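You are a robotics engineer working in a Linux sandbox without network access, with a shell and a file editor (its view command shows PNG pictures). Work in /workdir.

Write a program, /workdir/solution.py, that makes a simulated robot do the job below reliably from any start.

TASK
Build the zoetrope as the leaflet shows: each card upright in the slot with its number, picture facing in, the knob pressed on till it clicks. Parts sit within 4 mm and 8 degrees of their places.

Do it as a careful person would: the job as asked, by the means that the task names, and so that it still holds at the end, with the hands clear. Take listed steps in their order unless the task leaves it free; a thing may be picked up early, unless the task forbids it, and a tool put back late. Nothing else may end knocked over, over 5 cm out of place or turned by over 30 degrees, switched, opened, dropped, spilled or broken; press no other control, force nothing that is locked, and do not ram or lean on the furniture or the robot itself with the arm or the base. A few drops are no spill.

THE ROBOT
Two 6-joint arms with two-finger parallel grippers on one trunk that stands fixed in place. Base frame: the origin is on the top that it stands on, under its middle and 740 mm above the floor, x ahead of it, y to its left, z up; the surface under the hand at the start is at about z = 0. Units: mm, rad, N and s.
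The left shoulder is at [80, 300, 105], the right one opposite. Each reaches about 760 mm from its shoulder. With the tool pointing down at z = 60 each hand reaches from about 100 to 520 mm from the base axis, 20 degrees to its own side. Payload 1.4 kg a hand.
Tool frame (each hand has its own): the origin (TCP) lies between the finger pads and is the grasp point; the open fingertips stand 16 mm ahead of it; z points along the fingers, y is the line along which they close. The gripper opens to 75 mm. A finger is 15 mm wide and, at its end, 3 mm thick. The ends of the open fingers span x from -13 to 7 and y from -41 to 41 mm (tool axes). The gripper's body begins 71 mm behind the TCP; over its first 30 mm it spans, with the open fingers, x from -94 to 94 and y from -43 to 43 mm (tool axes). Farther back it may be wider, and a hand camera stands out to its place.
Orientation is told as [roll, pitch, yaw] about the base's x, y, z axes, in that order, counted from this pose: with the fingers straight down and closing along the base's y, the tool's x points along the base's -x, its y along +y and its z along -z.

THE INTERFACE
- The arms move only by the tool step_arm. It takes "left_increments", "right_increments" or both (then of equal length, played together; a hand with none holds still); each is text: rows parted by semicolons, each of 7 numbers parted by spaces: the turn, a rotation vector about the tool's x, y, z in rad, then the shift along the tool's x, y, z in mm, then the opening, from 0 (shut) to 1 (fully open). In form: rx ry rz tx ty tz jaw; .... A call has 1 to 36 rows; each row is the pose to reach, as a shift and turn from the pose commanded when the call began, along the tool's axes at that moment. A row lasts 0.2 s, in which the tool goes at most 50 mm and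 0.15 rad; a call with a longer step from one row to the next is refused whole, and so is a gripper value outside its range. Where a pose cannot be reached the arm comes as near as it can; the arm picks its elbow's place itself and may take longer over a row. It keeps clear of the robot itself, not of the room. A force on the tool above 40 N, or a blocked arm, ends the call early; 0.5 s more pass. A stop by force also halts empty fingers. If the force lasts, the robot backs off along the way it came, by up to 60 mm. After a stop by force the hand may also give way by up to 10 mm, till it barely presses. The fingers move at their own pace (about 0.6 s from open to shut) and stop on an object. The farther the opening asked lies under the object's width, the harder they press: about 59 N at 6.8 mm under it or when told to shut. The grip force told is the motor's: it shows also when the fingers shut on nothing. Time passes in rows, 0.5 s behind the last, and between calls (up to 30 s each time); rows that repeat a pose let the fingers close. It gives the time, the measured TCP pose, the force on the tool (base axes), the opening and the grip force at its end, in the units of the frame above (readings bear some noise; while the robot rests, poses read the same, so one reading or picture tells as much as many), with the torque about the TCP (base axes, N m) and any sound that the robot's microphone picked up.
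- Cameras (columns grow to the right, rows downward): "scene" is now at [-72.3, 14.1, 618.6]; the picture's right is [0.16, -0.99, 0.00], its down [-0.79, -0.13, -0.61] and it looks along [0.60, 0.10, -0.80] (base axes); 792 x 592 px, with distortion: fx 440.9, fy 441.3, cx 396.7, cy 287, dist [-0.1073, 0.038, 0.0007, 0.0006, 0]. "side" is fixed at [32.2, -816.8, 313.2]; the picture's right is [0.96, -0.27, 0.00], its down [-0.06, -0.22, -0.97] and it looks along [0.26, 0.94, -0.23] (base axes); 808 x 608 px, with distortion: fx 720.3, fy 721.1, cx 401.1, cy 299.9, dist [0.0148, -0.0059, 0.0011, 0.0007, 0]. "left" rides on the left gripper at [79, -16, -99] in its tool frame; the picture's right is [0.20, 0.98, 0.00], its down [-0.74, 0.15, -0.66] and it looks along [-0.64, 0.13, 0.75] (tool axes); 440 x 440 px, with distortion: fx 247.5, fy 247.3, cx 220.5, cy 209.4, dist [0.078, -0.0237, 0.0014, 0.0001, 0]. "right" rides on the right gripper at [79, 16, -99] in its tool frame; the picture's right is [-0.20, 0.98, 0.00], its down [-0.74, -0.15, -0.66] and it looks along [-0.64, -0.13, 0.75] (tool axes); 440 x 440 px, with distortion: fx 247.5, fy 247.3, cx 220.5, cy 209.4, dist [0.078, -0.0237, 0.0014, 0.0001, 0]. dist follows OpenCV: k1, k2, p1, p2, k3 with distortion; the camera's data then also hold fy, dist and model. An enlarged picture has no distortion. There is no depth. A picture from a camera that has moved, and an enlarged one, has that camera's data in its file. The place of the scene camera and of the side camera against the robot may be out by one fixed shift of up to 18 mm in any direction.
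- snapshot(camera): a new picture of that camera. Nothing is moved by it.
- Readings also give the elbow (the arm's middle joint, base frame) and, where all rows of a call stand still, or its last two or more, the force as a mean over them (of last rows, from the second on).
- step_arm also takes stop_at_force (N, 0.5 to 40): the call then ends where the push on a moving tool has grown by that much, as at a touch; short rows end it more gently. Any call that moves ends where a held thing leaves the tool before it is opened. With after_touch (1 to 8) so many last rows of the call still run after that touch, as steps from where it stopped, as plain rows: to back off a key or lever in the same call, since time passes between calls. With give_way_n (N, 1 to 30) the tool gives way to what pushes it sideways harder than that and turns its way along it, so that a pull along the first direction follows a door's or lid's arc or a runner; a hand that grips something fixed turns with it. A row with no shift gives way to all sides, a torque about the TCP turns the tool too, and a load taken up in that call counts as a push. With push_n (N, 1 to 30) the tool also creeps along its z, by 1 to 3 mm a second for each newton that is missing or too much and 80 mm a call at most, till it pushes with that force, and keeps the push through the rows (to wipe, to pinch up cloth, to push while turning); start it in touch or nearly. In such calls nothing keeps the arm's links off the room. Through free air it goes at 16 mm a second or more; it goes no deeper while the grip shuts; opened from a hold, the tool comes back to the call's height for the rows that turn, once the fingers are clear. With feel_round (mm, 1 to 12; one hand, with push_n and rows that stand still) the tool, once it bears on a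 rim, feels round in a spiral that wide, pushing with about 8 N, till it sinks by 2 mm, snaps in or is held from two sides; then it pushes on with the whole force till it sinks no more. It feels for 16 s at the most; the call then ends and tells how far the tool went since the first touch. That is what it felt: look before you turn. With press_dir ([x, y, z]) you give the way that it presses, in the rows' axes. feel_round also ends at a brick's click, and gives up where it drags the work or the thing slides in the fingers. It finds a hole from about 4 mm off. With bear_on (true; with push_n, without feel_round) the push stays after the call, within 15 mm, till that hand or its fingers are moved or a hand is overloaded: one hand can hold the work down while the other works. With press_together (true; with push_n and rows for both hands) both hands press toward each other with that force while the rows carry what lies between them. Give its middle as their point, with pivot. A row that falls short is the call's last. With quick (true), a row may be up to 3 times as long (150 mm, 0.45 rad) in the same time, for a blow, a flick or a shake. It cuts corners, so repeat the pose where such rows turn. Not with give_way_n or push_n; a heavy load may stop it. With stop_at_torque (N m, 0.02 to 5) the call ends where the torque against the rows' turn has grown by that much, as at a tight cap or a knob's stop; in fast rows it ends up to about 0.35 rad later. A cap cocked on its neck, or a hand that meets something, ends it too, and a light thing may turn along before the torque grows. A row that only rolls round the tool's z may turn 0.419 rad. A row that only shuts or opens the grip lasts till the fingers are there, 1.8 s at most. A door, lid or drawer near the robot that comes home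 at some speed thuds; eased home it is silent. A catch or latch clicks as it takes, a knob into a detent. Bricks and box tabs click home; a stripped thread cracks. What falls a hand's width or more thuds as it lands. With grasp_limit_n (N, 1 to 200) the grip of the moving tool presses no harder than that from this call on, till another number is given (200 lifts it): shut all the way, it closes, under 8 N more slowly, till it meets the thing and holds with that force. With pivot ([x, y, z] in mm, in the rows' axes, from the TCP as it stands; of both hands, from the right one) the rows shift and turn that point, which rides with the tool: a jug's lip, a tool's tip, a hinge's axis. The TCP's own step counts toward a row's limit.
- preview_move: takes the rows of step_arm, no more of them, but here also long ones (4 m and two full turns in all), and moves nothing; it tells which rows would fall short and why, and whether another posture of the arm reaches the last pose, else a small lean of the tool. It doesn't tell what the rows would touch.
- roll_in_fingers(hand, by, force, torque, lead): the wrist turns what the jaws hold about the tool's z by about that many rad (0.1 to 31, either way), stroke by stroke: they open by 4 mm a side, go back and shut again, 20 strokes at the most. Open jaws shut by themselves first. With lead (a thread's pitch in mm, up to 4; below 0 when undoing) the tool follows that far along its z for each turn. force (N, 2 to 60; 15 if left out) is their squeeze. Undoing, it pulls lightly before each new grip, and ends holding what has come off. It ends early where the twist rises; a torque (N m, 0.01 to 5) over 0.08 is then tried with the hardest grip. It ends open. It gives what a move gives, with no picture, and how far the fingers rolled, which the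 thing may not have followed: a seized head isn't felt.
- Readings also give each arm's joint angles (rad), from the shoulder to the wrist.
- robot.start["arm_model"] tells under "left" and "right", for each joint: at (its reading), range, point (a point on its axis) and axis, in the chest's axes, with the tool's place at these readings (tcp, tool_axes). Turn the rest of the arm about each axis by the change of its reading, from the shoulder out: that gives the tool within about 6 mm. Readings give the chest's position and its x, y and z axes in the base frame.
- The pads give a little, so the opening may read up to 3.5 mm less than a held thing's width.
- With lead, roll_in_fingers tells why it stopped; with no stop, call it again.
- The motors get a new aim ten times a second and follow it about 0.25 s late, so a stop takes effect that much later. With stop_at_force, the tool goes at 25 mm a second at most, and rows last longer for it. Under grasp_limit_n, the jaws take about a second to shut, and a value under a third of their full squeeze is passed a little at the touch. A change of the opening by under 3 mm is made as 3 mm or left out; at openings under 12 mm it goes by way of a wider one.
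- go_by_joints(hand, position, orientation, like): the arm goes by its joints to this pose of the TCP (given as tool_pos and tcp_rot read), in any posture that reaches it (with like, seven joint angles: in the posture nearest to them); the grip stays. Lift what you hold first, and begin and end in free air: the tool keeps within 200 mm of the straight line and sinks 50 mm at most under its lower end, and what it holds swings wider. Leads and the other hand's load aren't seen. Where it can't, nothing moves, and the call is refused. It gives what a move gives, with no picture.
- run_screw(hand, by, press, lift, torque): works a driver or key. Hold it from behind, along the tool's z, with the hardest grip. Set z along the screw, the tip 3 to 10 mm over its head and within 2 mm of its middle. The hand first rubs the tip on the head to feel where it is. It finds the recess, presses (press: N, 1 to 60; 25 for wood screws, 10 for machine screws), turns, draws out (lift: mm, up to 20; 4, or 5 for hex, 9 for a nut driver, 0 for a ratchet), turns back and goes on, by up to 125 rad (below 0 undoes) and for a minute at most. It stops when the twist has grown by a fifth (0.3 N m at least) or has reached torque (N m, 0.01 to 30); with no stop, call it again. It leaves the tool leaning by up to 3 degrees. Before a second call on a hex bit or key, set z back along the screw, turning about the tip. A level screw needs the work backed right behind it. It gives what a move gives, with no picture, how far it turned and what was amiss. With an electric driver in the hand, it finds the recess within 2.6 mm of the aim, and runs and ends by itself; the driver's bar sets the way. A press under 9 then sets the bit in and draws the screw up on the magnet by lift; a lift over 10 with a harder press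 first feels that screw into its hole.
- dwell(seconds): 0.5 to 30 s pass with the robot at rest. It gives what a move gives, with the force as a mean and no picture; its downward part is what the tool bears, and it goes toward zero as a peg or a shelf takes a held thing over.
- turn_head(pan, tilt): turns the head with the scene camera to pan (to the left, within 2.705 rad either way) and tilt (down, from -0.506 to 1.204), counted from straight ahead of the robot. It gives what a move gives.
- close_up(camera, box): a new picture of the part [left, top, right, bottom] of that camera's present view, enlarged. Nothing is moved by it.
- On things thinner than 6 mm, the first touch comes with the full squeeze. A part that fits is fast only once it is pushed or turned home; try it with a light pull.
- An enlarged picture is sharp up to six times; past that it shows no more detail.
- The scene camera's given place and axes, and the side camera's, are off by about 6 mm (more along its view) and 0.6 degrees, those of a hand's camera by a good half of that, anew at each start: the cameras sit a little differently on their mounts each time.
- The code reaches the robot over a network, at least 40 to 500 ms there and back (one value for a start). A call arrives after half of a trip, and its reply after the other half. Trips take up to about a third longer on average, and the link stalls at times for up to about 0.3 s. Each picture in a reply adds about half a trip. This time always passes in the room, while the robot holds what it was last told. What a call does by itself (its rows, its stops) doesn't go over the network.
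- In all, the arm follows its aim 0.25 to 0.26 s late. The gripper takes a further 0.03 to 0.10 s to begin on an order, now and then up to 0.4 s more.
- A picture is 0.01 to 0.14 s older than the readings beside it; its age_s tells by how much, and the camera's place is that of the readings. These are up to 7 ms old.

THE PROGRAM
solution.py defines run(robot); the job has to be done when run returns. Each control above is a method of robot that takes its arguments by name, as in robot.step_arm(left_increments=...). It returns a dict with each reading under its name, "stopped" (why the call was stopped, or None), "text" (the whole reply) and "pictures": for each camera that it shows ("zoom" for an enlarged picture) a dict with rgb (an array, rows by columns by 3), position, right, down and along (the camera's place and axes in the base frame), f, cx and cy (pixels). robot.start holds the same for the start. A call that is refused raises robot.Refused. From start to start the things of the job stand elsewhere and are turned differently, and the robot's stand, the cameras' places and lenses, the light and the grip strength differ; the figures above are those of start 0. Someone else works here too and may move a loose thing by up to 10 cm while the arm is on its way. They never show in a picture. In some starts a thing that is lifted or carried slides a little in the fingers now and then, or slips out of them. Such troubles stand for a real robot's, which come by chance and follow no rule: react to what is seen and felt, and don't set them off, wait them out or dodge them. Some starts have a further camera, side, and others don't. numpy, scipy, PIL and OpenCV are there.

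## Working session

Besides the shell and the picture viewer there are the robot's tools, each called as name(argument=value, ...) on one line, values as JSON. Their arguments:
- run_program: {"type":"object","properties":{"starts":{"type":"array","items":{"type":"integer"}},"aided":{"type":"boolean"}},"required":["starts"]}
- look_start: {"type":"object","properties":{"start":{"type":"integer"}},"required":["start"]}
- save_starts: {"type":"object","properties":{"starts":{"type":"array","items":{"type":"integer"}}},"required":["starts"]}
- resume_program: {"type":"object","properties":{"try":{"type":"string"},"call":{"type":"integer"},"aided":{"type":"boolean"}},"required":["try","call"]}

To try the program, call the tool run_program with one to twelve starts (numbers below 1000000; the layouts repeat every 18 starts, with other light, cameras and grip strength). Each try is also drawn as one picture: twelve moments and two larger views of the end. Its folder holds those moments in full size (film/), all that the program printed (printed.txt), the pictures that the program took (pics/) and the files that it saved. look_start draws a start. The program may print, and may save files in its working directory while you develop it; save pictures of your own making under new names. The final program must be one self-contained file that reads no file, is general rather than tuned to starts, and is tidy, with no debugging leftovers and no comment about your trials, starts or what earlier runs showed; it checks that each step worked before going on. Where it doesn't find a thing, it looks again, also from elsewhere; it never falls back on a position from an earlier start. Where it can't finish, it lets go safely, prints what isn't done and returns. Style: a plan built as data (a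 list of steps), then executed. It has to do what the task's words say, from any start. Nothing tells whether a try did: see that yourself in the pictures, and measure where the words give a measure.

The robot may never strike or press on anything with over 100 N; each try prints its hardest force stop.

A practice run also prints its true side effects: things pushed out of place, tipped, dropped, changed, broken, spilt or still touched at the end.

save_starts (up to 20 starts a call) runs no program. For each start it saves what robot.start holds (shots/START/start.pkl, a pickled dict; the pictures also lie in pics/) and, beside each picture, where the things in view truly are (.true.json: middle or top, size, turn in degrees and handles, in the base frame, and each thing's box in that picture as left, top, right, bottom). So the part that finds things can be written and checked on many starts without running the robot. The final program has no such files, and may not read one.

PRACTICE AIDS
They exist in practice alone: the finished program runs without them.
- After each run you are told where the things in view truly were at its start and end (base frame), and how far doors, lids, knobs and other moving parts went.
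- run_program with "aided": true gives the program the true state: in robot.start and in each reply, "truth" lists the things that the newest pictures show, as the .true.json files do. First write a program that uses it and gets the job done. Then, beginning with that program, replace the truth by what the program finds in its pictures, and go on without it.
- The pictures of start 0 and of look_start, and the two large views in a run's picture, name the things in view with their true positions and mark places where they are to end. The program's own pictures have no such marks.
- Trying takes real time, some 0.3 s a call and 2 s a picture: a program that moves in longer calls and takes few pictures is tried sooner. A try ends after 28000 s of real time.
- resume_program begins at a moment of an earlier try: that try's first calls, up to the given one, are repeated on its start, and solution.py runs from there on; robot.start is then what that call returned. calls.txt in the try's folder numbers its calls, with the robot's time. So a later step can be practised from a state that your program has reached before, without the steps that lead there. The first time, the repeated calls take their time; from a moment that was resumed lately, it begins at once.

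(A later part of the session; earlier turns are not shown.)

```bash
cd /workdir && cat src/e_belief.py src/f_rig.py src/g_eyes.py
```

```text
# ---------------------------------------------------------------- what is known of where things are

def doubt_of(turn, shift):
    """A pose's covariance from the deviations of its turn (rad) and shift (mm), each one number or three."""
    return np.diag(np.concatenate([np.broadcast_to(turn, 3), np.broadcast_to(shift, 3)]).astype(float) ** 2)


class Belief:
    """A tree of frames with one joint covariance of their errors (a Kalman filter).

    An arm is the chain foot, joints (with unknown offsets), wrist, hand. The hand's own link stands for play, and is
    forgotten as the arm moves.
    """
    PLAY, DRIFT = doubt_of(0.004, 0.7), doubt_of(0.007, 2.5)

    def __init__(self):
        self.parent, self.place, self.rows, self.shape = {}, {}, {}, {}
        self.joints, self.offsets = {}, {}
        self.P = np.zeros((0, 0))

    def put(self, name, parent, T, doubt=doubt_of(0, 0), shape=None):
        if name not in self.rows:
            self.rows[name] = slice(len(self.P), len(self.P) + 6)
            self.P = np.pad(self.P, (0, 6))
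        self.P[self.rows[name]] = self.P[:, self.rows[name]] = 0
        self.parent[name], self.place[name] = parent, T
        self.loosen(name, doubt)
        if shape:
            self.shape[name] = shape

    def put_arm(self, side, q, mount):
        self.joints[side], self.offsets[side] = q, np.zeros(6)
        self.put(side + " foot", None, frame(None, FOOT[side]), doubt_of(0.008, 3))
        self.put(side + " joints", side + " foot", None, doubt_of(0.02, 0.03))
        self.put(side + " wrist", side + " joints", frame(), doubt_of(0.03, 6))
        self.put(side, side + " wrist", frame(), self.PLAY)
        self.put(side + " camera", side, mount, doubt_of(0.005, (2.5, 2.5, 4.5)))

    def loosen(self, name, doubt):
        self.P[self.rows[name], self.rows[name]] += doubt

    def shift(self, name, move, doubt=0):
        """Moves a frame along its own axes."""
        rows, A = self.rows[name], adjoint(inv(move))
        self.place[name] = self.place[name] @ move
        self.P[rows] = A @ self.P[rows]
        self.P[:, rows] = self.P[:, rows] @ A.T
        self.loosen(name, doubt)

    def moved(self, side, q):
        way, self.joints[side] = norm(q - self.joints[side]), q
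        kept = math.exp(-way / 0.12)
        self.P[self.rows[side]] *= kept
        self.P[:, self.rows[side]] *= kept
        self.place[side] = blend(frame(), self.place[side], kept)
        self.loosen(side, self.PLAY * (1 - kept ** 2))
        self.loosen(side + " wrist", self.DRIFT * min(way, 1.5) * min(3 * way, 1))

    def link(self, name):
        if self.place[name] is not None:
            return self.place[name]
        side = name.split()[0]
        return frame(None, -FOOT[side]) @ forward(side, self.joints[side] + self.offsets[side])

    def at(self, name):
        return frame() if name is None else self.at(self.parent[name]) @ self.link(name)

    def rates(self, name):
        """How a frame moves, in its own axes, with each error of the state."""
        if name is None:
            return np.zeros((6, len(self.P)))
        J, own = adjoint(inv(self.link(name))) @ self.rates(self.parent[name]), np.eye(6)
        if self.place[name] is None:
            side = name.split()[0]
            q = self.joints[side] + self.offsets[side]
            steps = [inv(forward(side, q)) @ forward(side, q + 1e-5 * axis) for axis in own]
            own = np.array([[S[2, 1], S[0, 2], S[1, 0], *S[:3, 3]] for S in steps]).T / 1e-5
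        J[:, self.rows[name]] += own
        return J

    def between(self, base, name):
        T = inv(self.at(base)) @ self.at(name)
        return T, self.rates(name) - adjoint(inv(T)) @ self.rates(base)

    def deviation(self, base, name):
        """How far (mm) a frame's origin may well be from where it is thought to be against another."""
        J = self.between(base, name)[1][3:]
        return math.sqrt(max(np.linalg.eigvalsh(J @ self.P @ J.T)[-1], 0))

    def attach(self, name, parent):
        self.place[name], J = self.between(parent, name)
        self.parent[name] = parent
        self.P[self.rows[name]] = J @ self.P
        self.P[:, self.rows[name]] = self.P @ J.T

    def learn(self, J, information, pull, noise):
        gain = self.P @ J.T @ np.linalg.inv(np.eye(6) + information @ (J @ self.P @ J.T + noise))
        self.P = self.P - gain @ information @ (J @ self.P)
        self.P = (self.P + self.P.T) / 2
        change = gain @ pull
        for name, rows in self.rows.items():
            if self.place[name] is None:
                self.offsets[name.split()[0]] += change[rows]
            else:
                self.place[name] = self.place[name] @ twisted(change[rows])

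    def joints_for(self, side, T):
        """The joint readings at which a hand truly is at T, or None."""
        tool = self.place[side + " wrist"] @ self.place[side]
        q = inverse(side, frame(None, FOOT[side]) @ inv(self.place[side + " foot"]) @ T @ inv(tool))
        return None if q is None else q - self.offsets[side]


# ---------------------------------------------------------------- moving

PARKED = {side: frame(tool_axes(1.35 * s, 0.6), (120, 560 * s, 260)) for side, s in SIDES.items()}


class Trouble(Exception):
    """Something did not go as it should."""


def joint_margin(q):
    return -1.0 if q is None else float(min((q - Q_LOW).min(), (Q_HIGH - q).min()))


def stride(A, B):
    """The length of a move in mm, a turn counting by its arc at 330 mm."""
    step = inv(A) @ B
    return max(norm(step[:3, 3]), 330 * norm(rotvec(step[:3, :3])))


def paced(side, path, pace):
    """A joint path cut into rows of at most `pace` mm, with a gentle start and end."""
    poses = [forward(side, q) for q in path]
    way = np.cumsum([0] + [stride(A, B) / pace + 1e-6 for A, B in zip(poses, poses[1:])])
    speeds = np.ones(math.ceil(way[-1]) + 1)
    speeds[[0, -1]] = 0.5
    return np.array([np.interp(np.cumsum(speeds) / speeds.sum() * way[-1], way, joint) for joint in np.transpose(path)]).T


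def drawn_back(side, q, level, back):
    """A posture like q, with the hand at least at a height and nearer to the shoulder."""
    T = forward(side, q)
    T = raised(T, max(0, level - T[2, 3]))
    for pull in range(back, 400, 30):
        new = inverse(side, frame(None, -pull * rot(EZ * q[0])[:, 0]) @ T)
        if new is not None:
            return np.clip(new, Q_LOW + 0.03, Q_HIGH - 0.03)
    return q


def gap(bodies, cloud, least=40.0):
    for T, shape in bodies:
        X = cloud - apply(T, shape.middle)
        X = apply(inv(T), cloud[dots(X, X) < (shape.radius + max(least, 0)) ** 2])
        if len(X):
            least = min(least, *(solid.distance(X).min() for solid in shape.solids))
    return least


class Arm:
    """One arm's last orders and readings, and what its joints lag by."""

    def __init__(self, side):
        self.side, self.camera, self.held = side, camera_shape(side), None
        self.aim, self.in_step, self.jaw, self.width = None, False, FULL_OPENING, FULL_OPENING
        self.sag, self.friction = np.zeros(6), np.array([1.5, 3.5, 3.5, 9, 7, 8]) / 1000

    def row(self, T):
        step = inv(self.aim) @ T
        return " ".join(f"{v:.5f}" for v in (*rotvec(step[:3, :3]), *step[:3, 3], self.jaw / FULL_OPENING))


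class Rig:
    """The robot's arms and cameras, tied to the belief."""

    def __init__(self, robot):
        self.robot, self.belief, self.lenses, self.heard = robot, Belief(), {}, ""
        self.arms = {side: Arm(side) for side in SIDES}
        self.at = self.belief.at
        for camera in ("scene", *SIDES):
            picture = robot.start["pictures"].get(camera) or robot.snapshot(camera=camera)["pictures"][camera]
            self.lenses[camera] = (*lens_of(picture), np.array(picture["rgb"].shape[1::-1]))
            if camera in SIDES:
                pose = pose_of(camera, robot.start)
                self.belief.put_arm(camera, inverse(camera, pose), inv(pose) @ camera_frame(picture))
                self.arms[camera].aim = pose
            else:
                self.belief.put("mast", None, frame(), doubt_of(0, 9))
                self.belief.put("head", "mast", camera_frame(picture))
                self.belief.put("scene camera", "head", frame(), doubt_of(0.012, (5, 5, 8)))
        self.read(robot.start)

    def read(self, reply):
        self.reply = reply
        self.heard += str(reply.get("heard", ""))
        for side, arm in self.arms.items():
            q = inverse(side, pose_of(side, reply))
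            self.belief.moved(side, joints_of(side, reply) if q is None else q)
            arm.width = reply[side + "_width"]

    # Room

    def arm_bodies(self, side, q=None, width=None):
        """Hand, camera, wrist, forearm, upper arm and base, as (frame, shape)."""
        belief, arm = self.belief, self.arms[side]
        *points, T = links(side, (belief.joints[side] if q is None else q) + belief.offsets[side])
        foot = belief.place[side + " foot"] @ frame(None, -FOOT[side])
        hand = foot @ T @ belief.place[side + " wrist"] @ belief.place[side]
        limbs = [(foot @ pointing(a, b), shape) for a, b, shape in zip(points, points[1:], LINKS)]
        fingers = hand_shape(round(arm.width if width is None else width, 1))
        return [(hand, fingers), (hand, arm.camera), *limbs[::-1], (frame(None, FOOT[side] * (1, 1, 0)), ARM_BASE)]

    def things(self, but=()):
        return [(self.at(name), shape) for name, shape in self.belief.shape.items() if name not in but]

    def obstacles(self, but=(), arm=None):
        bodies = self.things(but) + (self.arm_bodies(arm) if arm else [])
        return np.vstack([apply(T, shape.cloud) for T, shape in bodies])

    def floor(self, X, margin=0.0):
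        if "board" not in self.belief.shape:
            return np.zeros(np.shape(X)[:-1])
        board = self.at("board")
        over = (np.abs(apply(inv(board), X)[..., :2]) < BOARD_HALF + margin).all(-1)
        return board[2, 3] - BOARD_THICK * ~over

    def headroom(self, bodies, margin=1.5):
        X = np.vstack([apply(T, shape.cloud) for T, shape in bodies])
        return float((X[:, 2] - self.floor(X, margin)).min())

    def own_room(self, side, q, width):
        """How much nearer the robot would let a hand come to its own body."""
        shoulder, elbow, wrist, cross, T = links(side, q)
        own = np.vstack([MAST.cloud, ARM_BASE.cloud + FOOT[side] * (1, 1, 0), rod(shoulder, elbow, 30, 12)])
        hand = [(T, hand_shape(round(width, 1))), (T, self.arms[side].camera), (pointing(wrist, cross), LINKS[2])]
        across = gap(hand, ARM_BASE.cloud + FOOT[other(side)] * (1, 1, 0), 100) - 55
        return min(gap(hand, own, 60) - 18, across, gap([(pointing(elbow, wrist), LINKS[1])], MAST.cloud, 85) - 40)

    def room(self, side, q, cloud, width):
        """The clearance of an arm and its load in a posture."""
        bodies, held = self.arm_bodies(side, q, width)[:4], self.arms[side].held
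        if held:
            bodies.append((bodies[0][0] @ self.belief.place[held], self.belief.shape[held]))
        return min(gap(bodies, cloud), self.headroom(bodies), 2 * self.own_room(side, q, width))

    # Moving

    def take_aim(self, side, rise=0.0):
        """Orders a pose outright, since rows count from the last order, which is unknown at first and after a stop."""
        q = self.belief.joints[side]
        T = forward(side, drawn_back(side, q, forward(side, q)[2, 3] + rise, 0))
        angles = Rotation.from_matrix(T[:3, :3] @ DOWN).as_euler("xyz")
        self.read(self.robot.go_by_joints(hand=side, position=T[:3, 3].tolist(), orientation=angles.tolist()))
        self.arms[side].aim, self.arms[side].in_step = T, True

    def drive(self, side, path, pace=34.0, jaw=None, free=True, rest=None, press=0.0, start=None):
        """Follows a joint path, making up for the joints' friction, lateness and load; at its end it may press down (N)."""
        arm, way, poses = self.arms[side], np.zeros(6), []
        arm.jaw = arm.jaw if jaw is None or arm.held else jaw
        start = self.belief.joints[side] if start is None else start
        rows = paced(side, [start, *path], pace)
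        rest = (3 if pace > 10 else 1) if rest is None else rest
        rows = np.vstack([start, rows] + [rows[-1]] * (rest + 1))
        weight = PARTS[arm.held].weight if arm.held else 0.0
        for before, q, after in zip(rows, rows[1:], rows[2:]):
            way = np.clip(way + (q - before) / 0.0008, -1, 1)
            load = give(side, q, PAD, EZ * (weight - press * (q == before).all()))
            aim = q + arm.sag + arm.friction * way + LATENESS * (after - before) / 2 + load
            poses.append(forward(side, np.clip(aim, Q_LOW, Q_HIGH)))
        self.send(side, poses)
        if free:
            miss = np.clip(rows[-1] - self.belief.joints[side], -0.008, 0.008) * (np.abs(way) == 1)
            arm.sag += 0.3 * miss
            arm.friction = np.clip(arm.friction + 0.12 * miss * way, 0, 0.03)

    def send(self, side, poses, **options):
        arm, rows = self.arms[side], []
        for A, B in zip([arm.aim, *poses], poses):
            n = math.ceil(stride(A, B) / 48 + 1e-6)
            rows += [blend(A, B, (k + 1) / n) for k in range(n)]
        while rows:
            call, rows = rows[:36], rows[36:]
            self.read(self.robot.step_arm(**{side + "_increments": "; ".join(map(arm.row, call))}, **options))
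            arm.aim = call[-1]
            if self.reply["stopped"] or "out of reach" in self.reply["text"]:
                arm.aim, arm.in_step = pose_of(side, self.reply), False
                raise Trouble(f"the {side} arm stopped: {self.reply['stopped'] or 'out of reach'}")

    def grip(self, side, jaw, **options):
        arm = self.arms[side]
        arm.jaw = jaw
        self.send(side, [arm.aim] * 2, **options)

    def line(self, side, *goals, **options):
        """Takes the hand along straight lines through true poses."""
        poses, path = (self.at(side), *goals), []
        for A, B in zip(poses, poses[1:]):
            n = math.ceil(stride(A, B) / 8 + 0.01)
            path += [self.belief.joints_for(side, blend(A, B, (k + 1) / n)) for k in range(n)]
        if min(map(joint_margin, path)) < -0.05:
            raise Trouble(f"the {side} arm can't reach")
        self.drive(side, path, **options)

    def route(self, side, goal, jaw):
        """The shortest of some joint paths, rising ever higher, that keeps clear of everything."""
        start, arm = self.belief.joints[side], self.arms[side]
        cloud, width = self.obstacles([arm.held], other(side)), arm.width if jaw is None or arm.held else jaw
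        ends = [(forward(side, q)[:3, 3], self.room(side, q, cloud, width)) for q in (start, goal)]

        def clear(q, margin):
            p = forward(side, q)[:3, 3]
            return self.room(side, q, cloud, width) > min(margin, *(room - 3 + margin * math.dist(p, end) / 200 for end, room in ends))

        top = max(end[2] for end, _ in ends)
        detours = sorted(product((0, 40, 90, 150, 220), (0, 70, 150)), key=sum)
        for margin, (rise, back) in product((25, 12), [(-1000, 0), *detours, *product((-60, -130), (0, -60))]):
            stops = [start, drawn_back(side, start, top + rise, back), drawn_back(side, goal, top + rise, back), goal]
            path = [q for a, b in zip(stops, stops[1:]) for q in np.linspace(a, b, math.ceil(norm(b - a) / 0.05) + 1)[1:]]
            if all(clear(q, margin) for q in path[2::4] + path):
                return path + [goal]
        return None

    def travel(self, side, T, jaw=None, **options):
        goal = self.belief.joints_for(side, T)
        if joint_margin(goal) < -0.1:
            raise Trouble(f"the {side} arm can't reach")
        goal = np.clip(goal, Q_LOW + 0.02, Q_HIGH - 0.02)
        path = self.route(side, goal, jaw)
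        if not path and T is not PARKED[side]:
            self.park(other(side))
            path = self.route(side, goal, jaw)
        if not path:
            raise Trouble(f"the {side} arm has no clear way")
        self.drive(side, path, jaw=jaw, **options)

    def park(self, side, **options):
        if stride(PARKED[side], self.at(side)) > 40:
            self.travel(side, PARKED[side], **options)


# ---------------------------------------------------------------- keeping known things in sight

class Eyes(Rig):
    """Takes pictures and corrects the belief by the outlines that they show."""

    def picture(self, camera, X=None, margin=0.0):
        """A new view, enlarged to hold the points X with a margin (mm) where that pays."""
        K, dist, size = self.lenses[camera]
        if X is not None:
            Y = apply(inv(self.at(camera + " camera")), X)
            depth = np.maximum(Y[:, 2:], 30)
            xy = np.clip(np.vstack([(Y[:, :2] + s * margin) / depth for s in (-1, 1)]), -1.1, 1.1)
            uv = cv2.projectPoints(np.insert(xy, 2, 1, axis=1), np.zeros(3), np.zeros(3), K, dist)[0][:, 0].clip(0, size)
            half = size * max(1 / 6, (np.ptp(uv, axis=0) / size).max()) / 2
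            if half[0] < 0.45 * size[0]:
                middle = np.clip((uv.min(0) + uv.max(0)) / 2, half, size - half)
                box = [int(v) for v in (*(middle - half), *(middle + half))]
                return View(self.robot.close_up(camera=camera, box=box)["pictures"]["zoom"], camera)
        return View(self.robot.snapshot(camera=camera)["pictures"][camera], camera)

    def screens(self, camera, name=None):
        """All that may hide a thing from a camera, as (frame in the camera's, shape, margin)."""
        screens = [(T, body, 1.0) for T, body in self.things((name, "board"))]
        for side in SIDES:
            hand, *rest = self.arm_bodies(side)
            screens += [(*hand, 1.0 if side in (camera, self.belief.parent.get(name)) else 4.0)] * (name != side)
            screens += [(*body, 4.0) for body in rest[2 * (side == camera):]]
        eye = inv(self.at(camera + " camera"))
        return [(eye @ T, body, grow) for T, body, grow in screens]

    def visibility(self, camera, name, shape):
        """A function that tells which points of a thing, at a pose in the camera's frame, nothing else hides."""
        screens = self.screens(camera, name)
        middles = np.array([apply(T, body.middle) for T, body, _ in screens])
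        radii = np.array([body.radius + grow + shape.radius for _, body, grow in screens])

        def visible(M, P):
            aim, seen = apply(M, shape.middle), np.ones(len(P), bool)
            apart = np.linalg.norm(middles - np.clip(middles @ aim / (aim @ aim), 0, 1)[:, None] * aim, axis=1)
            for T, body, grow in (screens[k] for k in np.flatnonzero(apart < radii)):
                X, eye = apply(inv(T) @ M, P), inv(T)[:3, 3]
                for solid in body.solids:
                    seen &= ~solid.hides(X, eye, grow)
            return seen
        return visible

    def match(self, view, name, shape, guesses=(np.eye(4),), slack=0):
        """The best match of a thing's outline from some guessed moves of it, with that guess and the match's noise."""
        M, J = self.belief.between(view.camera + " camera", name)
        visible, options = self.visibility(view.camera, name, shape), []

        def outline(pose):
            edges = shape.outline(inv(pose)[:3, 3])
            seen = visible(pose, edges[0])
            return [column[seen] for column in edges]

        for guess in guesses:
            eye, size = inv(M @ guess)[:3, 3], min(shape.radius, 80)
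            far, A, rates = math.dist(eye, shape.middle), adjoint(pointing(shape.middle, eye)), adjoint(inv(guess)) @ J
            noise = A @ doubt_of(0.002 + 0.12 / size, (0.08 + far / 4000, 0.08 + far / 4000, 0.2 + 0.14 * far / size)) @ A.T
            found = match_outline(view, M @ guess, rates @ self.belief.P @ rates.T + noise + slack, outline)
            if found and found.count >= 16 and found.surprise < 40:
                options.append((found, guess, noise))
        return max(options, key=lambda option: option[0].merit, default=(None, None, None))

    def adopt(self, view, name, found, guess, noise, slack=0):
        self.belief.shift(name, guess, slack)
        self.belief.learn(self.belief.between(view.camera + " camera", name)[1], found.information, found.pull, noise)

    def slippage(self, name):
        """The doubt that a slide between the pads leaves about a held part."""
        A = adjoint(inv(self.belief.place[name]) @ frame(None, PAD))
        return A @ doubt_of((0.02, 0.07, 0.02), (4, 0.4, 4)) @ A.T

    def leeway(self, name):
        """How a part may have moved unnoticed: some guesses, and the doubt about each."""
        parent = self.belief.parent[name]
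        if parent in SIDES:
            pads = inv(self.belief.place[name]) @ frame(None, PAD)
            return [pads @ frame(rot(EY * turn)) @ inv(pads) for turn in (0, -0.15, 0.15, -0.33, 0.33)], 1.5 * self.slippage(name)
        if parent == "stand":
            return [frame()], doubt_of((0.02, 0.02, 0.03), (0.5, 0.5, 8))
        if parent == "disc":
            return [frame(rot(EX * turn)) for turn in (0, -0.2, 0.2)], doubt_of(0.06, (1, 2, 5))
        return [frame()], doubt_of(0.05, (8, 8, 2))

    def sight(self, view, name, least=0.36):
        """Corrects the belief by a thing's outline in a view; False if that isn't there."""
        shape = hand_shape(self.arms[name].width) if name in SIDES else self.belief.shape[name]
        found, guess, noise = self.match(view, name, shape)
        slack, others = 0, []
        if found and shape.pattern:
            turn, fit = pattern_turn(view, found.M, shape.pattern, self.visibility(view.camera, name, shape))
            turn = wrap(turn, PARTS[name].period)
            if fit > 0.5 and abs(turn) > 0.025:
                others.append(([spun(turn + found.step[2])], doubt_of((0, 0, 0.03), 0), 0.0))
        held_afar = name not in CARDS and self.belief.parent[name] in SIDES.keys() - {view.camera}
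        fits = found and found.score > (0.55 if shape.pattern else 0.7) and found.surprise < 14
        if name in PARTS and name != "stand" and not held_afar and not fits:
            others.append((*self.leeway(name), 0.1))
        for guesses, doubt, lead in others:
            second, *rest = self.match(view, name, shape, guesses, doubt)
            plain = second and second.count > (70 if name in CARDS else 40) and second.closure > 0.45
            if plain and second.merit - lead > max(0.4, found.merit if found else 0):
                found, (guess, noise), slack = second, rest, doubt
        if not found or found.score < least:
            return False
        self.adopt(view, name, found, guess, noise, slack)
        return True

    def view_of(self, camera, *names, frame_by=None):
        X = np.vstack([apply(self.at(name), self.belief.shape[name].cloud) for name in names]) if frame_by is None else frame_by
        return self.picture(camera, X, 8 + 3 * max(self.belief.deviation(camera + " camera", name) for name in names))

    def look(self, camera, *names, frame_by=None):
        """Takes one picture of some things and gives the names of those that it shows."""
        view = self.view_of(camera, *names, frame_by=frame_by)
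        return [name for name in names if self.sight(view, name)]
```

```bash
cd /workdir && cat src/g_find.py src/h_plan.py
```

```text
# ---------------------------------------------------------------- finding things

CELL = 2.5
TABLE = np.stack(np.meshgrid(np.arange(-20, 700, CELL), np.arange(-800, 800, CELL), 0.0, indexing="ij"), -1)[:, :, 0]


def likeness(tones, colour):
    low, high = np.transpose(colour)
    return np.clip(np.minimum(tones - low, high - tones) / 0.1 + 0.5, 0, 1).prod(-1)


def nearness(X, point):
    return 1 / (1 + dots(X - point, X - point) / 250 ** 2)


def mark_of(name):
    """The middle of a part's coloured patch."""
    return EZ * 14 if name in ("stand", *CARDS) else PARTS[name].shape.middle


def attitudes(name, fallen):
    """Groups of ways in which a part may lie, the likeliest group first, each with its doubt (rad)."""
    around = [rot(EZ * k * math.pi / 6) for k in range(12)]
    if name in CARDS:
        upright = [around[0], around[1], around[-1]], (0.01, 0.03, 0.2)
        flat = [rot(EY * s * math.pi / 2) for s in (-1, 1)]
        leaning = [rot(axis * angle) @ R for axis in (EX, EY) for angle in (-1.15, -0.55, 0.55, 1.15) for R in flat]
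        return [upright] + [([turn @ R for turn in around for R in group], doubt) for group, doubt in ((flat, (0.2, 0.1, 0.1)), (leaning, 0.2))] * fallen
    if PARTS[name].patch > 50:
        return [([np.eye(3)], (0.003, 0.003, 0.02))] + [([np.eye(3)], (0.12, 0.12, 0.02))] * (name != "stand")
    aslant = [turn @ rot(EY * 0.5) for turn in around[::2]]
    lying = [turn @ rot(EY * (math.pi / 2 if PARTS[name].reversible else 1.25)) for turn in around]
    return [([np.eye(3)], 0.015), (aslant + lying + [rot(EX * math.pi)], (0.22, 0.22, 0.01))]


def read_card(view, M):
    """The name of the card at M by the number on its face, or None if that isn't plain."""
    y, z = np.meshgrid(np.arange(-14.5, 14.6, 0.33), np.arange(-8.3, 8.4, 0.33))
    face = sample(view.blurred(0.8), view.pixels(apply(M, np.stack([0 * y - 1.5, -y, z + 52.5], -1)))).mean(-1)
    inks = (inked(numeral(n, 13.3), np.stack([y, z], -1)[4:-4, 4:-4]) for n in NUMBERS)
    fits = [float(cv2.matchTemplate(-face, ink, cv2.TM_CCOEFF_NORMED).max()) for ink in inks]
    return CARDS[np.argmax(fits)] if max(fits) > max(0.7, sorted(fits)[-2] + 0.04) else None


class Finder(Eyes):
    """Finds things by their colour in a wide view, and then by their outline in an enlarged one."""

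    def __init__(self, robot):
        super().__init__(robot)
        self.last_seen = {}

    def viewpoint(self, side, point, heading, dip, far):
        """The pose in which a hand's camera looks at a point, just past the fingertips."""
        R = tool_axes(heading, math.pi / 2 - dip - 0.8)
        sight = rot(EZ * heading) @ rot(EY * dip) @ EX
        return frame(R, point - far * sight - R @ self.belief.place[side + " camera"][:3, 3])

    def face(self, pan, dip=0.95):
        if math.dist((pan, dip), self.reply["head pan, tilt"]) > 0.2:
            self.read(self.robot.turn_head(pan=pan, tilt=dip))
            self.belief.place["head"] = camera_frame(self.robot.snapshot(camera="scene")["pictures"]["scene"])
            self.belief.loosen("scene camera", doubt_of(0.012, 3))

    def chart(self, camera):
        """A wide view, its colours against the table's, and the mask of what nothing known covers."""
        view = self.picture(camera)
        for name in ("stand", "board"):
            if name in self.belief.shape:
                self.sight(view, name, 0.6)
        free = np.ones(view.rgb.shape[:2], np.uint8)
        flat = [PEG] + [PARTS[name].shape for name in ("disc", "ring") if self.last_seen.keys() - {"disc", "ring"}]
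        for T, shape, _ in self.screens(camera):
            for Y in (apply(T, solid.corners) for solid in shape.solids):
                if Y[:, 2].max() > 20 and shape not in flat:
                    cv2.fillConvexPoly(free, cv2.convexHull(view.pixels(Y[Y[:, 2] > 20]).astype(np.int32)), 0)
        free = cv2.erode(free * (view.rgb.max(-1) > 0), np.ones((3, 3)))
        logs = np.log(view.blurred(0.8) + 4) @ np.array([[0, 1, 0], [1, -1, 1], [0, 0, -1]], np.float32)
        X = TABLE[8:-60:4, 140:-140:4]
        uv = view.pixels(apply(inv(self.at(camera + " camera")), X))
        tones = sample(logs, uv) - BOARD_TONE * (self.floor(X) > self.floor(TABLE[0, 0]))[..., None]
        bare = view.shows(uv) & (sample(free, uv) > 0)
        return view, logs - np.median(tones[bare] if bare.any() else logs.reshape(-1, 3), 0).astype(np.float32), free

    def vantages(self):
        """Poses in which a hand's camera overlooks the table, each with how well it sees the table's points."""
        cloud, X = self.obstacles(), TABLE[::8, ::8]
        for side, heading, roll in product(SIDES, np.linspace(-1.2, 1.2, 7), (0, -1.7, 1.7)):
            K, _, size = self.lenses[side]
            for reach, lean in ((200, 0.2), (330, 0.5)):
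                T = frame(tool_axes(heading, lean) @ rot(EZ * roll), FOOT[side] + rot(EZ * heading) @ (reach, 0, 80))
                q = self.belief.joints_for(side, T)
                if joint_margin(q) > 0.05 and self.room(side, q, cloud, FULL_OPENING) > 30:
                    Y = apply(inv(T @ self.belief.place[side + " camera"]), X)
                    uv = (Y @ K.T)[..., :2] / np.maximum(Y[..., 2:], 1e-3) / size
                    yield side, T, ((uv > 0.1) & (uv < (0.9, 0.4))).all(-1) / (1 + (dots(Y, Y) / 450 ** 2) ** 2)

    def charts(self, near):
        """Charts from ever other places: the head, the head with the arms aside, the hands, and the head turned."""
        yield self.chart("scene")
        for side in SIDES:
            self.park(side)
        self.face(bearing(near))
        view, _, free = chart = self.chart("scene")
        yield chart
        X, vantages = TABLE[::8, ::8], list(self.vantages())
        uv = view.pixels(apply(inv(self.at("scene camera")), X))
        wanted = nearness(X, near) ** 2 * (1 - 0.85 * view.shows(uv) * sample(free, uv))
        for _ in range(7 if vantages else 0):
            side, T, seen = max(vantages, key=lambda vantage: (vantage[2] * wanted).sum())
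            wanted *= 1 - 0.95 * seen
            with suppress(Trouble):
                self.travel(side, T, FULL_OPENING)
                yield self.chart(side)
        for side in SIDES:
            self.park(side)
            self.face(0.7 * SIDES[side])
            yield self.chart("scene")

    def expected(self, name):
        """Where to begin looking for a thing."""
        if "board" not in self.belief.shape:
            return EX * 350
        return self.last_seen.get(name, apply(self.at("board"), (0, -250, 0) if name in CARDS else (-100, 150, 0)))

    def spots(self, chart, name, count):
        """The places where a chart shows patches of a thing's colour and size, best first."""
        (view, tones, free), part = chart, PARTS[name]
        like = likeness(tones, part.colour)
        if name == "washer":
            like *= np.clip(cv2.morphologyEx(tones[..., 0] - tones[..., 2], cv2.MORPH_TOPHAT, np.ones((19, 19))) / 0.2, 0, 1)
        if name in CARDS and name in self.last_seen:
            like = np.maximum(like, likeness(tones, BLACKISH))
        eye = self.at(view.camera + " camera")
        X = TABLE + EZ * (self.floor(TABLE[0, 0]) + 18)
        uv = view.pixels(apply(inv(eye), X))
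        like = sample((like * free).astype(np.float32), uv) * view.shows(uv)
        inner, outer = (2 * round(width / CELL / 2) + 1 for width in (part.patch, part.patch + 50))
        within = cv2.blur(like, (inner, inner))
        about = (cv2.blur(like, (outer, outer)) * outer ** 2 - within * inner ** 2) / (outer ** 2 - inner ** 2)
        worth = cv2.GaussianBlur(within - 1.3 * about, (0, 0), inner / 6)
        worth *= 0.5 + 0.5 * nearness(X, self.expected(name))
        places = []
        while len(places) < count and worth.max() > 0.04:
            row, column = np.unravel_index(worth.argmax(), worth.shape)
            places.append(X[row, column])
            cv2.circle(worth, (int(column), int(row)), inner // 2 + 8, 0, -1)
        return places

    def ground(self, point, margin=0.0):
        """The height of what a fallen part would lie on."""
        if self.belief.parent.get("disc") == "stand" and math.dist(point[:2], self.at("disc")[:2, 3]) < 74 + margin:
            return self.at("disc")[2, 3] + DISC_TOP
        return self.floor(point, margin)

    def lay(self, name, R, spot, eye):
        """The pose of a part that lies in a given attitude on the line of sight through a spot."""
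        X = (PARTS[name].shape.cloud - mark_of(name)) @ R.T
        low = X[:, 2].min()
        for level in (self.ground(spot, 1000), self.floor(spot, 1000), self.floor(spot, -1000)):
            spot = eye + (spot - eye) * (level - low - eye[2]) / (spot - eye)[2]
            if self.ground(spot + X[X[:, 2] < low + 1].mean(0)) >= level:
                break
        return frame(R, spot - R @ mark_of(name))

    def examine(self, camera, name, spot):
        """Tries to find a thing at a spot in an enlarged view. Gives how well it fits (0..1), its pose and the view."""
        part, belief, eye = PARTS[name], self.belief, self.at(camera + " camera")
        view = self.picture(camera, apply(self.lay(name, np.eye(3), spot, eye[:3, 3]), part.shape.cloud), 35 + 25 * (name in self.last_seen))
        best, visible = (0.0, None, view), self.visibility(camera, name, part.shape)
        for group, turn in attitudes(name, name in self.last_seen):
            poses = [self.lay(name, R, spot, eye[:3, 3]) for R in group]
            belief.put(name, camera + " camera", inv(eye) @ poses[0])
            doubt = doubt_of(turn, (4 + part.patch / 12 + 6 * (name in CARDS and name in self.last_seen),) * 2 + (3 if len(group) < 4 else 6,))
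            found = self.match(view, name, part.shape, [inv(poses[0]) @ T for T in poses], doubt)[0]
            fit = 1.0
            for _ in range(2 if part.shape.pattern else 0):
                if found:
                    angle, fit = pattern_turn(view, found.M, part.shape.pattern, visible)
                    belief.put(name, camera + " camera", found.M @ spun(angle))
                    found = self.match(view, name, part.shape, slack=doubt_of(turn, 2))[0]
            if found and fit > 0.5 and found.count > 40 and min(found.merit, found.closure) > best[0] + 0.05:
                best = (min(found.merit, found.closure), eye @ found.M, view)
            if best[0] > 0.8 and not part.shape.pattern:
                break
        return best

    def settle(self, name, T, view):
        """Enters a thing that was found at T into the belief."""
        shape, R, eye = PARTS[name].shape, T[:3, :3], self.at(view.camera + " camera")[:3, 3]
        askew = np.cross(R @ np.round(R[2] ** 5), EZ)
        level = np.abs(R[2]).max() > math.cos(0.06)
        laid = self.lay(name, rot(askew) @ R if level else R, apply(T, mark_of(name)), eye)
        middle = apply(laid, shape.middle)
        propped = name in self.last_seen and view.camera != "scene" and T[2, 3] > laid[2, 3] + 4
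        sure = level and name != "washer" and not propped and self.ground(middle, 12) == self.floor(middle, -12)
        lean, A = 0.01 + 0.02 * (name in CARDS) if level else 2 / shape.radius, adjoint(frame(laid[:3, :3].T))
        doubt = A @ doubt_of((lean, lean, 0.05), (5, 5, 0.3 if sure else 5)) @ A.T
        self.belief.put(name, "board", inv(self.at("board")) @ (T if propped else laid), doubt, shape)
        self.sight(view, name)

    def search(self, name, charts):
        for chart in charts:
            best = (0.0,)
            for spot in self.spots(chart, name, 5):
                best = max(best, self.examine(chart[0].camera, name, spot), key=lambda option: option[0])
                if best[0] > (0.45 if name == "disc" else 0.72):
                    return best[1:]
            if best[0] > 0.55:
                return best[1:]
        raise Trouble(f"the {name} is nowhere to be seen")

    def find(self, name, *first):
        """Looks for a loose part afresh, in the charts given and then from elsewhere."""
        self.belief.shape.pop(name, None)
        self.settle(name, *self.search(name, chain(first, self.charts(self.expected(name)))))
        self.last_seen.pop(name, None)
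        self.face(bearing(self.at("stand")[:3, 3]))

    def find_board(self):
        belief = self.belief
        T, view = self.search("stand", self.charts(self.expected("stand")))
        belief.put("board", None, frame(None, (*T[:2, 3], BOARD_THICK)), doubt_of((0.002, 0.002, 0.06), (15, 15, 2)), BOARD)
        belief.put("stand", "board", frame(), doubt_of(0.002, (3, 3, 0.2)), PARTS["stand"].shape)
        self.sight(view, "stand")
        self.face(bearing(T[:3, 3]))
        if "board" not in self.look("scene", "stand", "board"):
            raise Trouble("the board's edges don't show")
        self.find_leaflet()
        for k, place in enumerate(PEG_PLACES):
            belief.put(f"peg {k}", "board", frame(None, place), shape=PEG)

    def find_leaflet(self):
        """Finds the leaflet behind the board by its print, so that the arms keep clear of it."""
        view = self.picture("scene")
        y, z = np.meshgrid(np.arange(-450, 451, 2.0), np.arange(20, 220, 2.0))
        uv = view.pixels(apply(self.belief.between("scene camera", "board")[0], np.stack([175 + 0.56 * z, y, z - 10], -1)))
        texture = (np.abs(np.diff(sample(view.blurred(0.8), uv)[..., 1], axis=0)) * view.shows(uv)[1:]).mean(0)
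        middle = y[0, np.convolve(texture, np.ones(200), "same").argmax()]
        self.belief.put("leaflet", "board", frame(None, EY * middle), shape=LEAFLET)

    def find_cards(self):
        """Finds the twelve cards and reads their numbers."""
        missing = list(CARDS)
        for name in CARDS:
            self.belief.shape.pop(name, None)
            self.belief.shape.pop("holder of " + name, None)
        for chart in self.charts(self.expected(CARDS[0])):
            for spot in self.spots(chart, missing[0], len(missing) + 4):
                score, T, view = self.examine(chart[0].camera, missing[0], spot)
                name = read_card(view, inv(self.at(view.camera + " camera")) @ T) if score > 0.5 else None
                if name in missing:
                    self.settle(name, T, view)
                    self.belief.put("holder of " + name, "board", self.belief.place[name], shape=HOLDER)
                    missing.remove(name)
                if not missing:
                    return
        raise Trouble(f"{', '.join(missing)} nowhere to be seen")


# ---------------------------------------------------------------- choosing grasps

LEANS = np.radians([-30, -20, -10, 0, 10, 15, 20, 25, 30, 35, 40, 45, 55, 60, 65, 75, 90, 105, 120])
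ROUND = [spun(k * math.pi / 12) for k in range(24)]


@dataclass
class Grasp:
    side: str
    tool: np.ndarray        # the hand's frame in the part's
    goal: np.ndarray        # where the part is let go
    cost: float
    turned_over: bool = False


def grip_frame(height, lean):
    R = tool_axes(0, lean)
    return frame(R, EZ * height - R @ PAD)


def other_way_up(name):
    return frame(rot(EX * math.pi), EZ * PARTS[name].height)


def opening_for(name):
    return PARTS[name].width + 15


def free_length(name, tool):
    """How far over a held part's foot the spindle may reach without meeting the hand."""
    heights = np.arange(0, 150, 2.0)
    X = apply(inv(tool), np.outer(heights, EZ))
    return heights[np.min([solid.distance(X) for solid in hand_shape(PARTS[name].width).solids], 0) < 6].min(initial=150)


class Planner(Finder):
    """Chooses hands, grasps and places to put things."""

    def __init__(self, robot):
        super().__init__(robot)
        self.failed_grasps = []

    def spindle_over(self, point):
        """How far the spindle reaches over a point; nothing unless the point is on its axis."""
        x, y, z = apply(inv(self.at("stand")), point)
        return max(SPINDLE_TIP - z, 0.0) if math.hypot(x, y) < 12 else 0.0

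    def strain(self, side, T, width, cloud):
        """How awkward a pose is for a hand; infinite where it can't be taken."""
        q = self.belief.joints_for(side, T)
        if joint_margin(q) < 0.05 or q[2] < 0.6:
            return math.inf
        bodies = self.arm_bodies(side, q, width)[:4]
        rooms = (gap(bodies, cloud, 20) - 1, self.own_room(side, q, width) / 4, self.headroom(bodies[1:]) / 3 - 2)
        if min(rooms) <= 0 or self.headroom(bodies[:1]) < -1.2:
            return math.inf
        posture = 0.15 / joint_margin(q) + 0.3 / (q[2] - 0.5) + 0.6 * q[4] ** 2 + 0.3 * q[5] ** 2
        return posture + sum(3 / room for room in rooms) + 0.5 * max(0.7 - self.headroom(bodies[:1], 5), 0)

    def rater(self, name, but=()):
        """A function for the strain of a pose and of the way down to it, which remembers its answers."""
        cloud, known = self.obstacles(("board", *but)), {}

        def rate(side, T, rise):
            key = (side, rise, (T[:3].round(2) + 0.0).tobytes())
            if key not in known:
                known[key] = self.strain(side, raised(T, rise), opening_for(name), cloud)
                if known[key] < math.inf:
                    known[key] += self.strain(side, T, opening_for(name), cloud)
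            return known[key]
        return rate

    def best_goal(self, name, side, tool, goals, rate):
        """The cost of the easiest of a held part's allowed end poses, and that pose."""
        spindle = self.spindle_over(goals[0][:3, 3])
        drop = max(4.0, spindle - free_length(name, tool)) if spindle else 0.0
        rise = round(spindle - drop + 20) if spindle else 35
        return min(((rate(side, raised(goal, drop) @ tool, rise) + drop / 15, goal) for goal in goals), key=lambda option: option[0])

    def choose(self, name, goals, start=None, rate=None):
        """The best grasp by which a part gets from where it lies to one of the goals, or None."""
        part, grasps, ends = PARTS[name], [], {}
        rate = rate or self.rater(name, [name])
        start = self.at(name) if start is None else start
        for side, over, lean, turn in product(SIDES, {False, part.reversible}, LEANS, ROUND[6::12] if name in CARDS else ROUND):
            tool = turn @ grip_frame(part.grip, lean)
            T = (start @ other_way_up(name) if over else start) @ tool
            cost = rate(side, T, 40) if T[2, 2] < -0.6 else math.inf
            if cost < math.inf:
                cost += 2 * lean ** 2 + 25 * T[2, 1] ** 2 + sum(4 * (side == hand and stride(T, failed) < 60) for hand, failed in self.failed_grasps)
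                key = (side, lean) if len(goals) == len(ROUND) else len(ends)
                if key not in ends:
                    end_cost, goal = self.best_goal(name, side, tool, goals, rate)
                    ends[key] = (end_cost, goal @ turn)
                grasps.append(Grasp(side, tool, ends[key][1] @ inv(turn), cost + ends[key][0], over))
        return min((grasp for grasp in grasps if grasp.cost < math.inf), key=lambda grasp: grasp.cost, default=None)

    def free_spots(self, name):
        """Some level places with room about them, in easy reach."""
        radius, X = PARTS[name].shape.radius, apply(self.at("board"), block(range(-240, 160, 20), range(-400, 401, 20), [0]))
        X = X[self.floor(X, radius + 15) == self.floor(X, -radius - 15)] * (1, 1, 0)
        room = cKDTree(self.obstacles([name, "board"])[:, :2]).query(X[:, :2])[0] - radius
        reach = np.min([np.linalg.norm((X - foot)[:, :2], axis=1) for foot in FOOT.values()], 0)
        cost = 0.6 * np.abs(reach - 290) + 0.1 * np.linalg.norm(X - self.at(name)[:3, 3], axis=1) - np.minimum(room, 90)
        spots = []
        for k in np.argsort(cost):
            if len(spots) < 4 and room[k] > 20 and all(math.dist(X[k], spot) > 90 for spot in spots):
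                spots.append(X[k])
        return spots

    def detour(self, name, goals):
        """A grasp that takes a part to a free spot, upright if it can be, from where it can be taken to a goal."""
        spots = self.free_spots(name)
        for spot in spots:
            upright = [raised(frame(None, spot), self.floor(spot)) @ turn for turn in ROUND]
            grasp = self.choose(name, upright)
            if grasp and self.choose(name, goals, upright[0]):
                return grasp
        for spot in spots:
            poses = [self.lay(name, (turn @ self.at(name))[:3, :3], spot, spot + 1000 * EZ) for turn in ROUND[::2]]
            grasps = [grasp for grasp in (self.choose(name, [T]) for T in poses) if grasp]
            options = [(grasp.cost + onward.cost, grasp) for grasp in grasps for onward in [self.choose(name, goals, grasp.goal)] if onward]
            if options:
                return min(options, key=lambda option: option[0])[1]
        self.belief.shape.pop(name)
        raise Trouble(f"no hand can take the {name} as it lies")

    def watch_from(self, side, point, busy):
        """Puts a hand where its camera sees a point from beside the other hand, and is clear of its `busy` poses."""
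        worker = other(side)
        postures = [q for q in (self.belief.joints_for(worker, T) for T in busy) if q is not None]
        postures += [(a + b) / 2 for a, b in zip(postures, postures[1:])]
        arm = np.vstack([apply(T, shape.cloud) for q in (None, *postures) for T, shape in self.arm_bodies(worker, q)])
        cloud, mount = self.obstacles(["board"]), self.belief.place[side + " camera"]
        own_view = bearing(point - apply(busy[-1], self.belief.place[worker + " camera"][:3, 3]))

        def cost(T):
            strain, sight = self.strain(side, T, FULL_OPENING, cloud), point - apply(T, mount[:3, 3])
            if strain == math.inf or not 0.95 < unit(sight) @ (T @ mount)[:3, 2]:
                return math.inf
            apart = gap(self.arm_bodies(side, self.belief.joints_for(side, T))[:4], arm, 100)
            angle = abs(wrap(bearing(sight) - own_view, math.pi))
            return strain / 2 + (100 / max(apart, 1)) ** 2 + 2 * (angle - 1.15) ** 2 + norm(sight) / 200 - 2 * unit(sight)[2]

        outward = bearing(point - FOOT[side])
        poses = [self.viewpoint(side, point, outward + turn, dip, far)
                 for turn, dip, far in product((-0.6, -0.3, 0, 0.3, 0.6), (0.35, 0.55), (290, 350, 420))]
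        best = min(poses, key=cost)
        if cost(best) > 14:
            self.park(side)
        elif cost(self.at(side)) > cost(best) + 0.8 or math.dist(self.at(side + " camera")[:3, 3], point) < 260:
            self.travel(side, best, FULL_OPENING)
```

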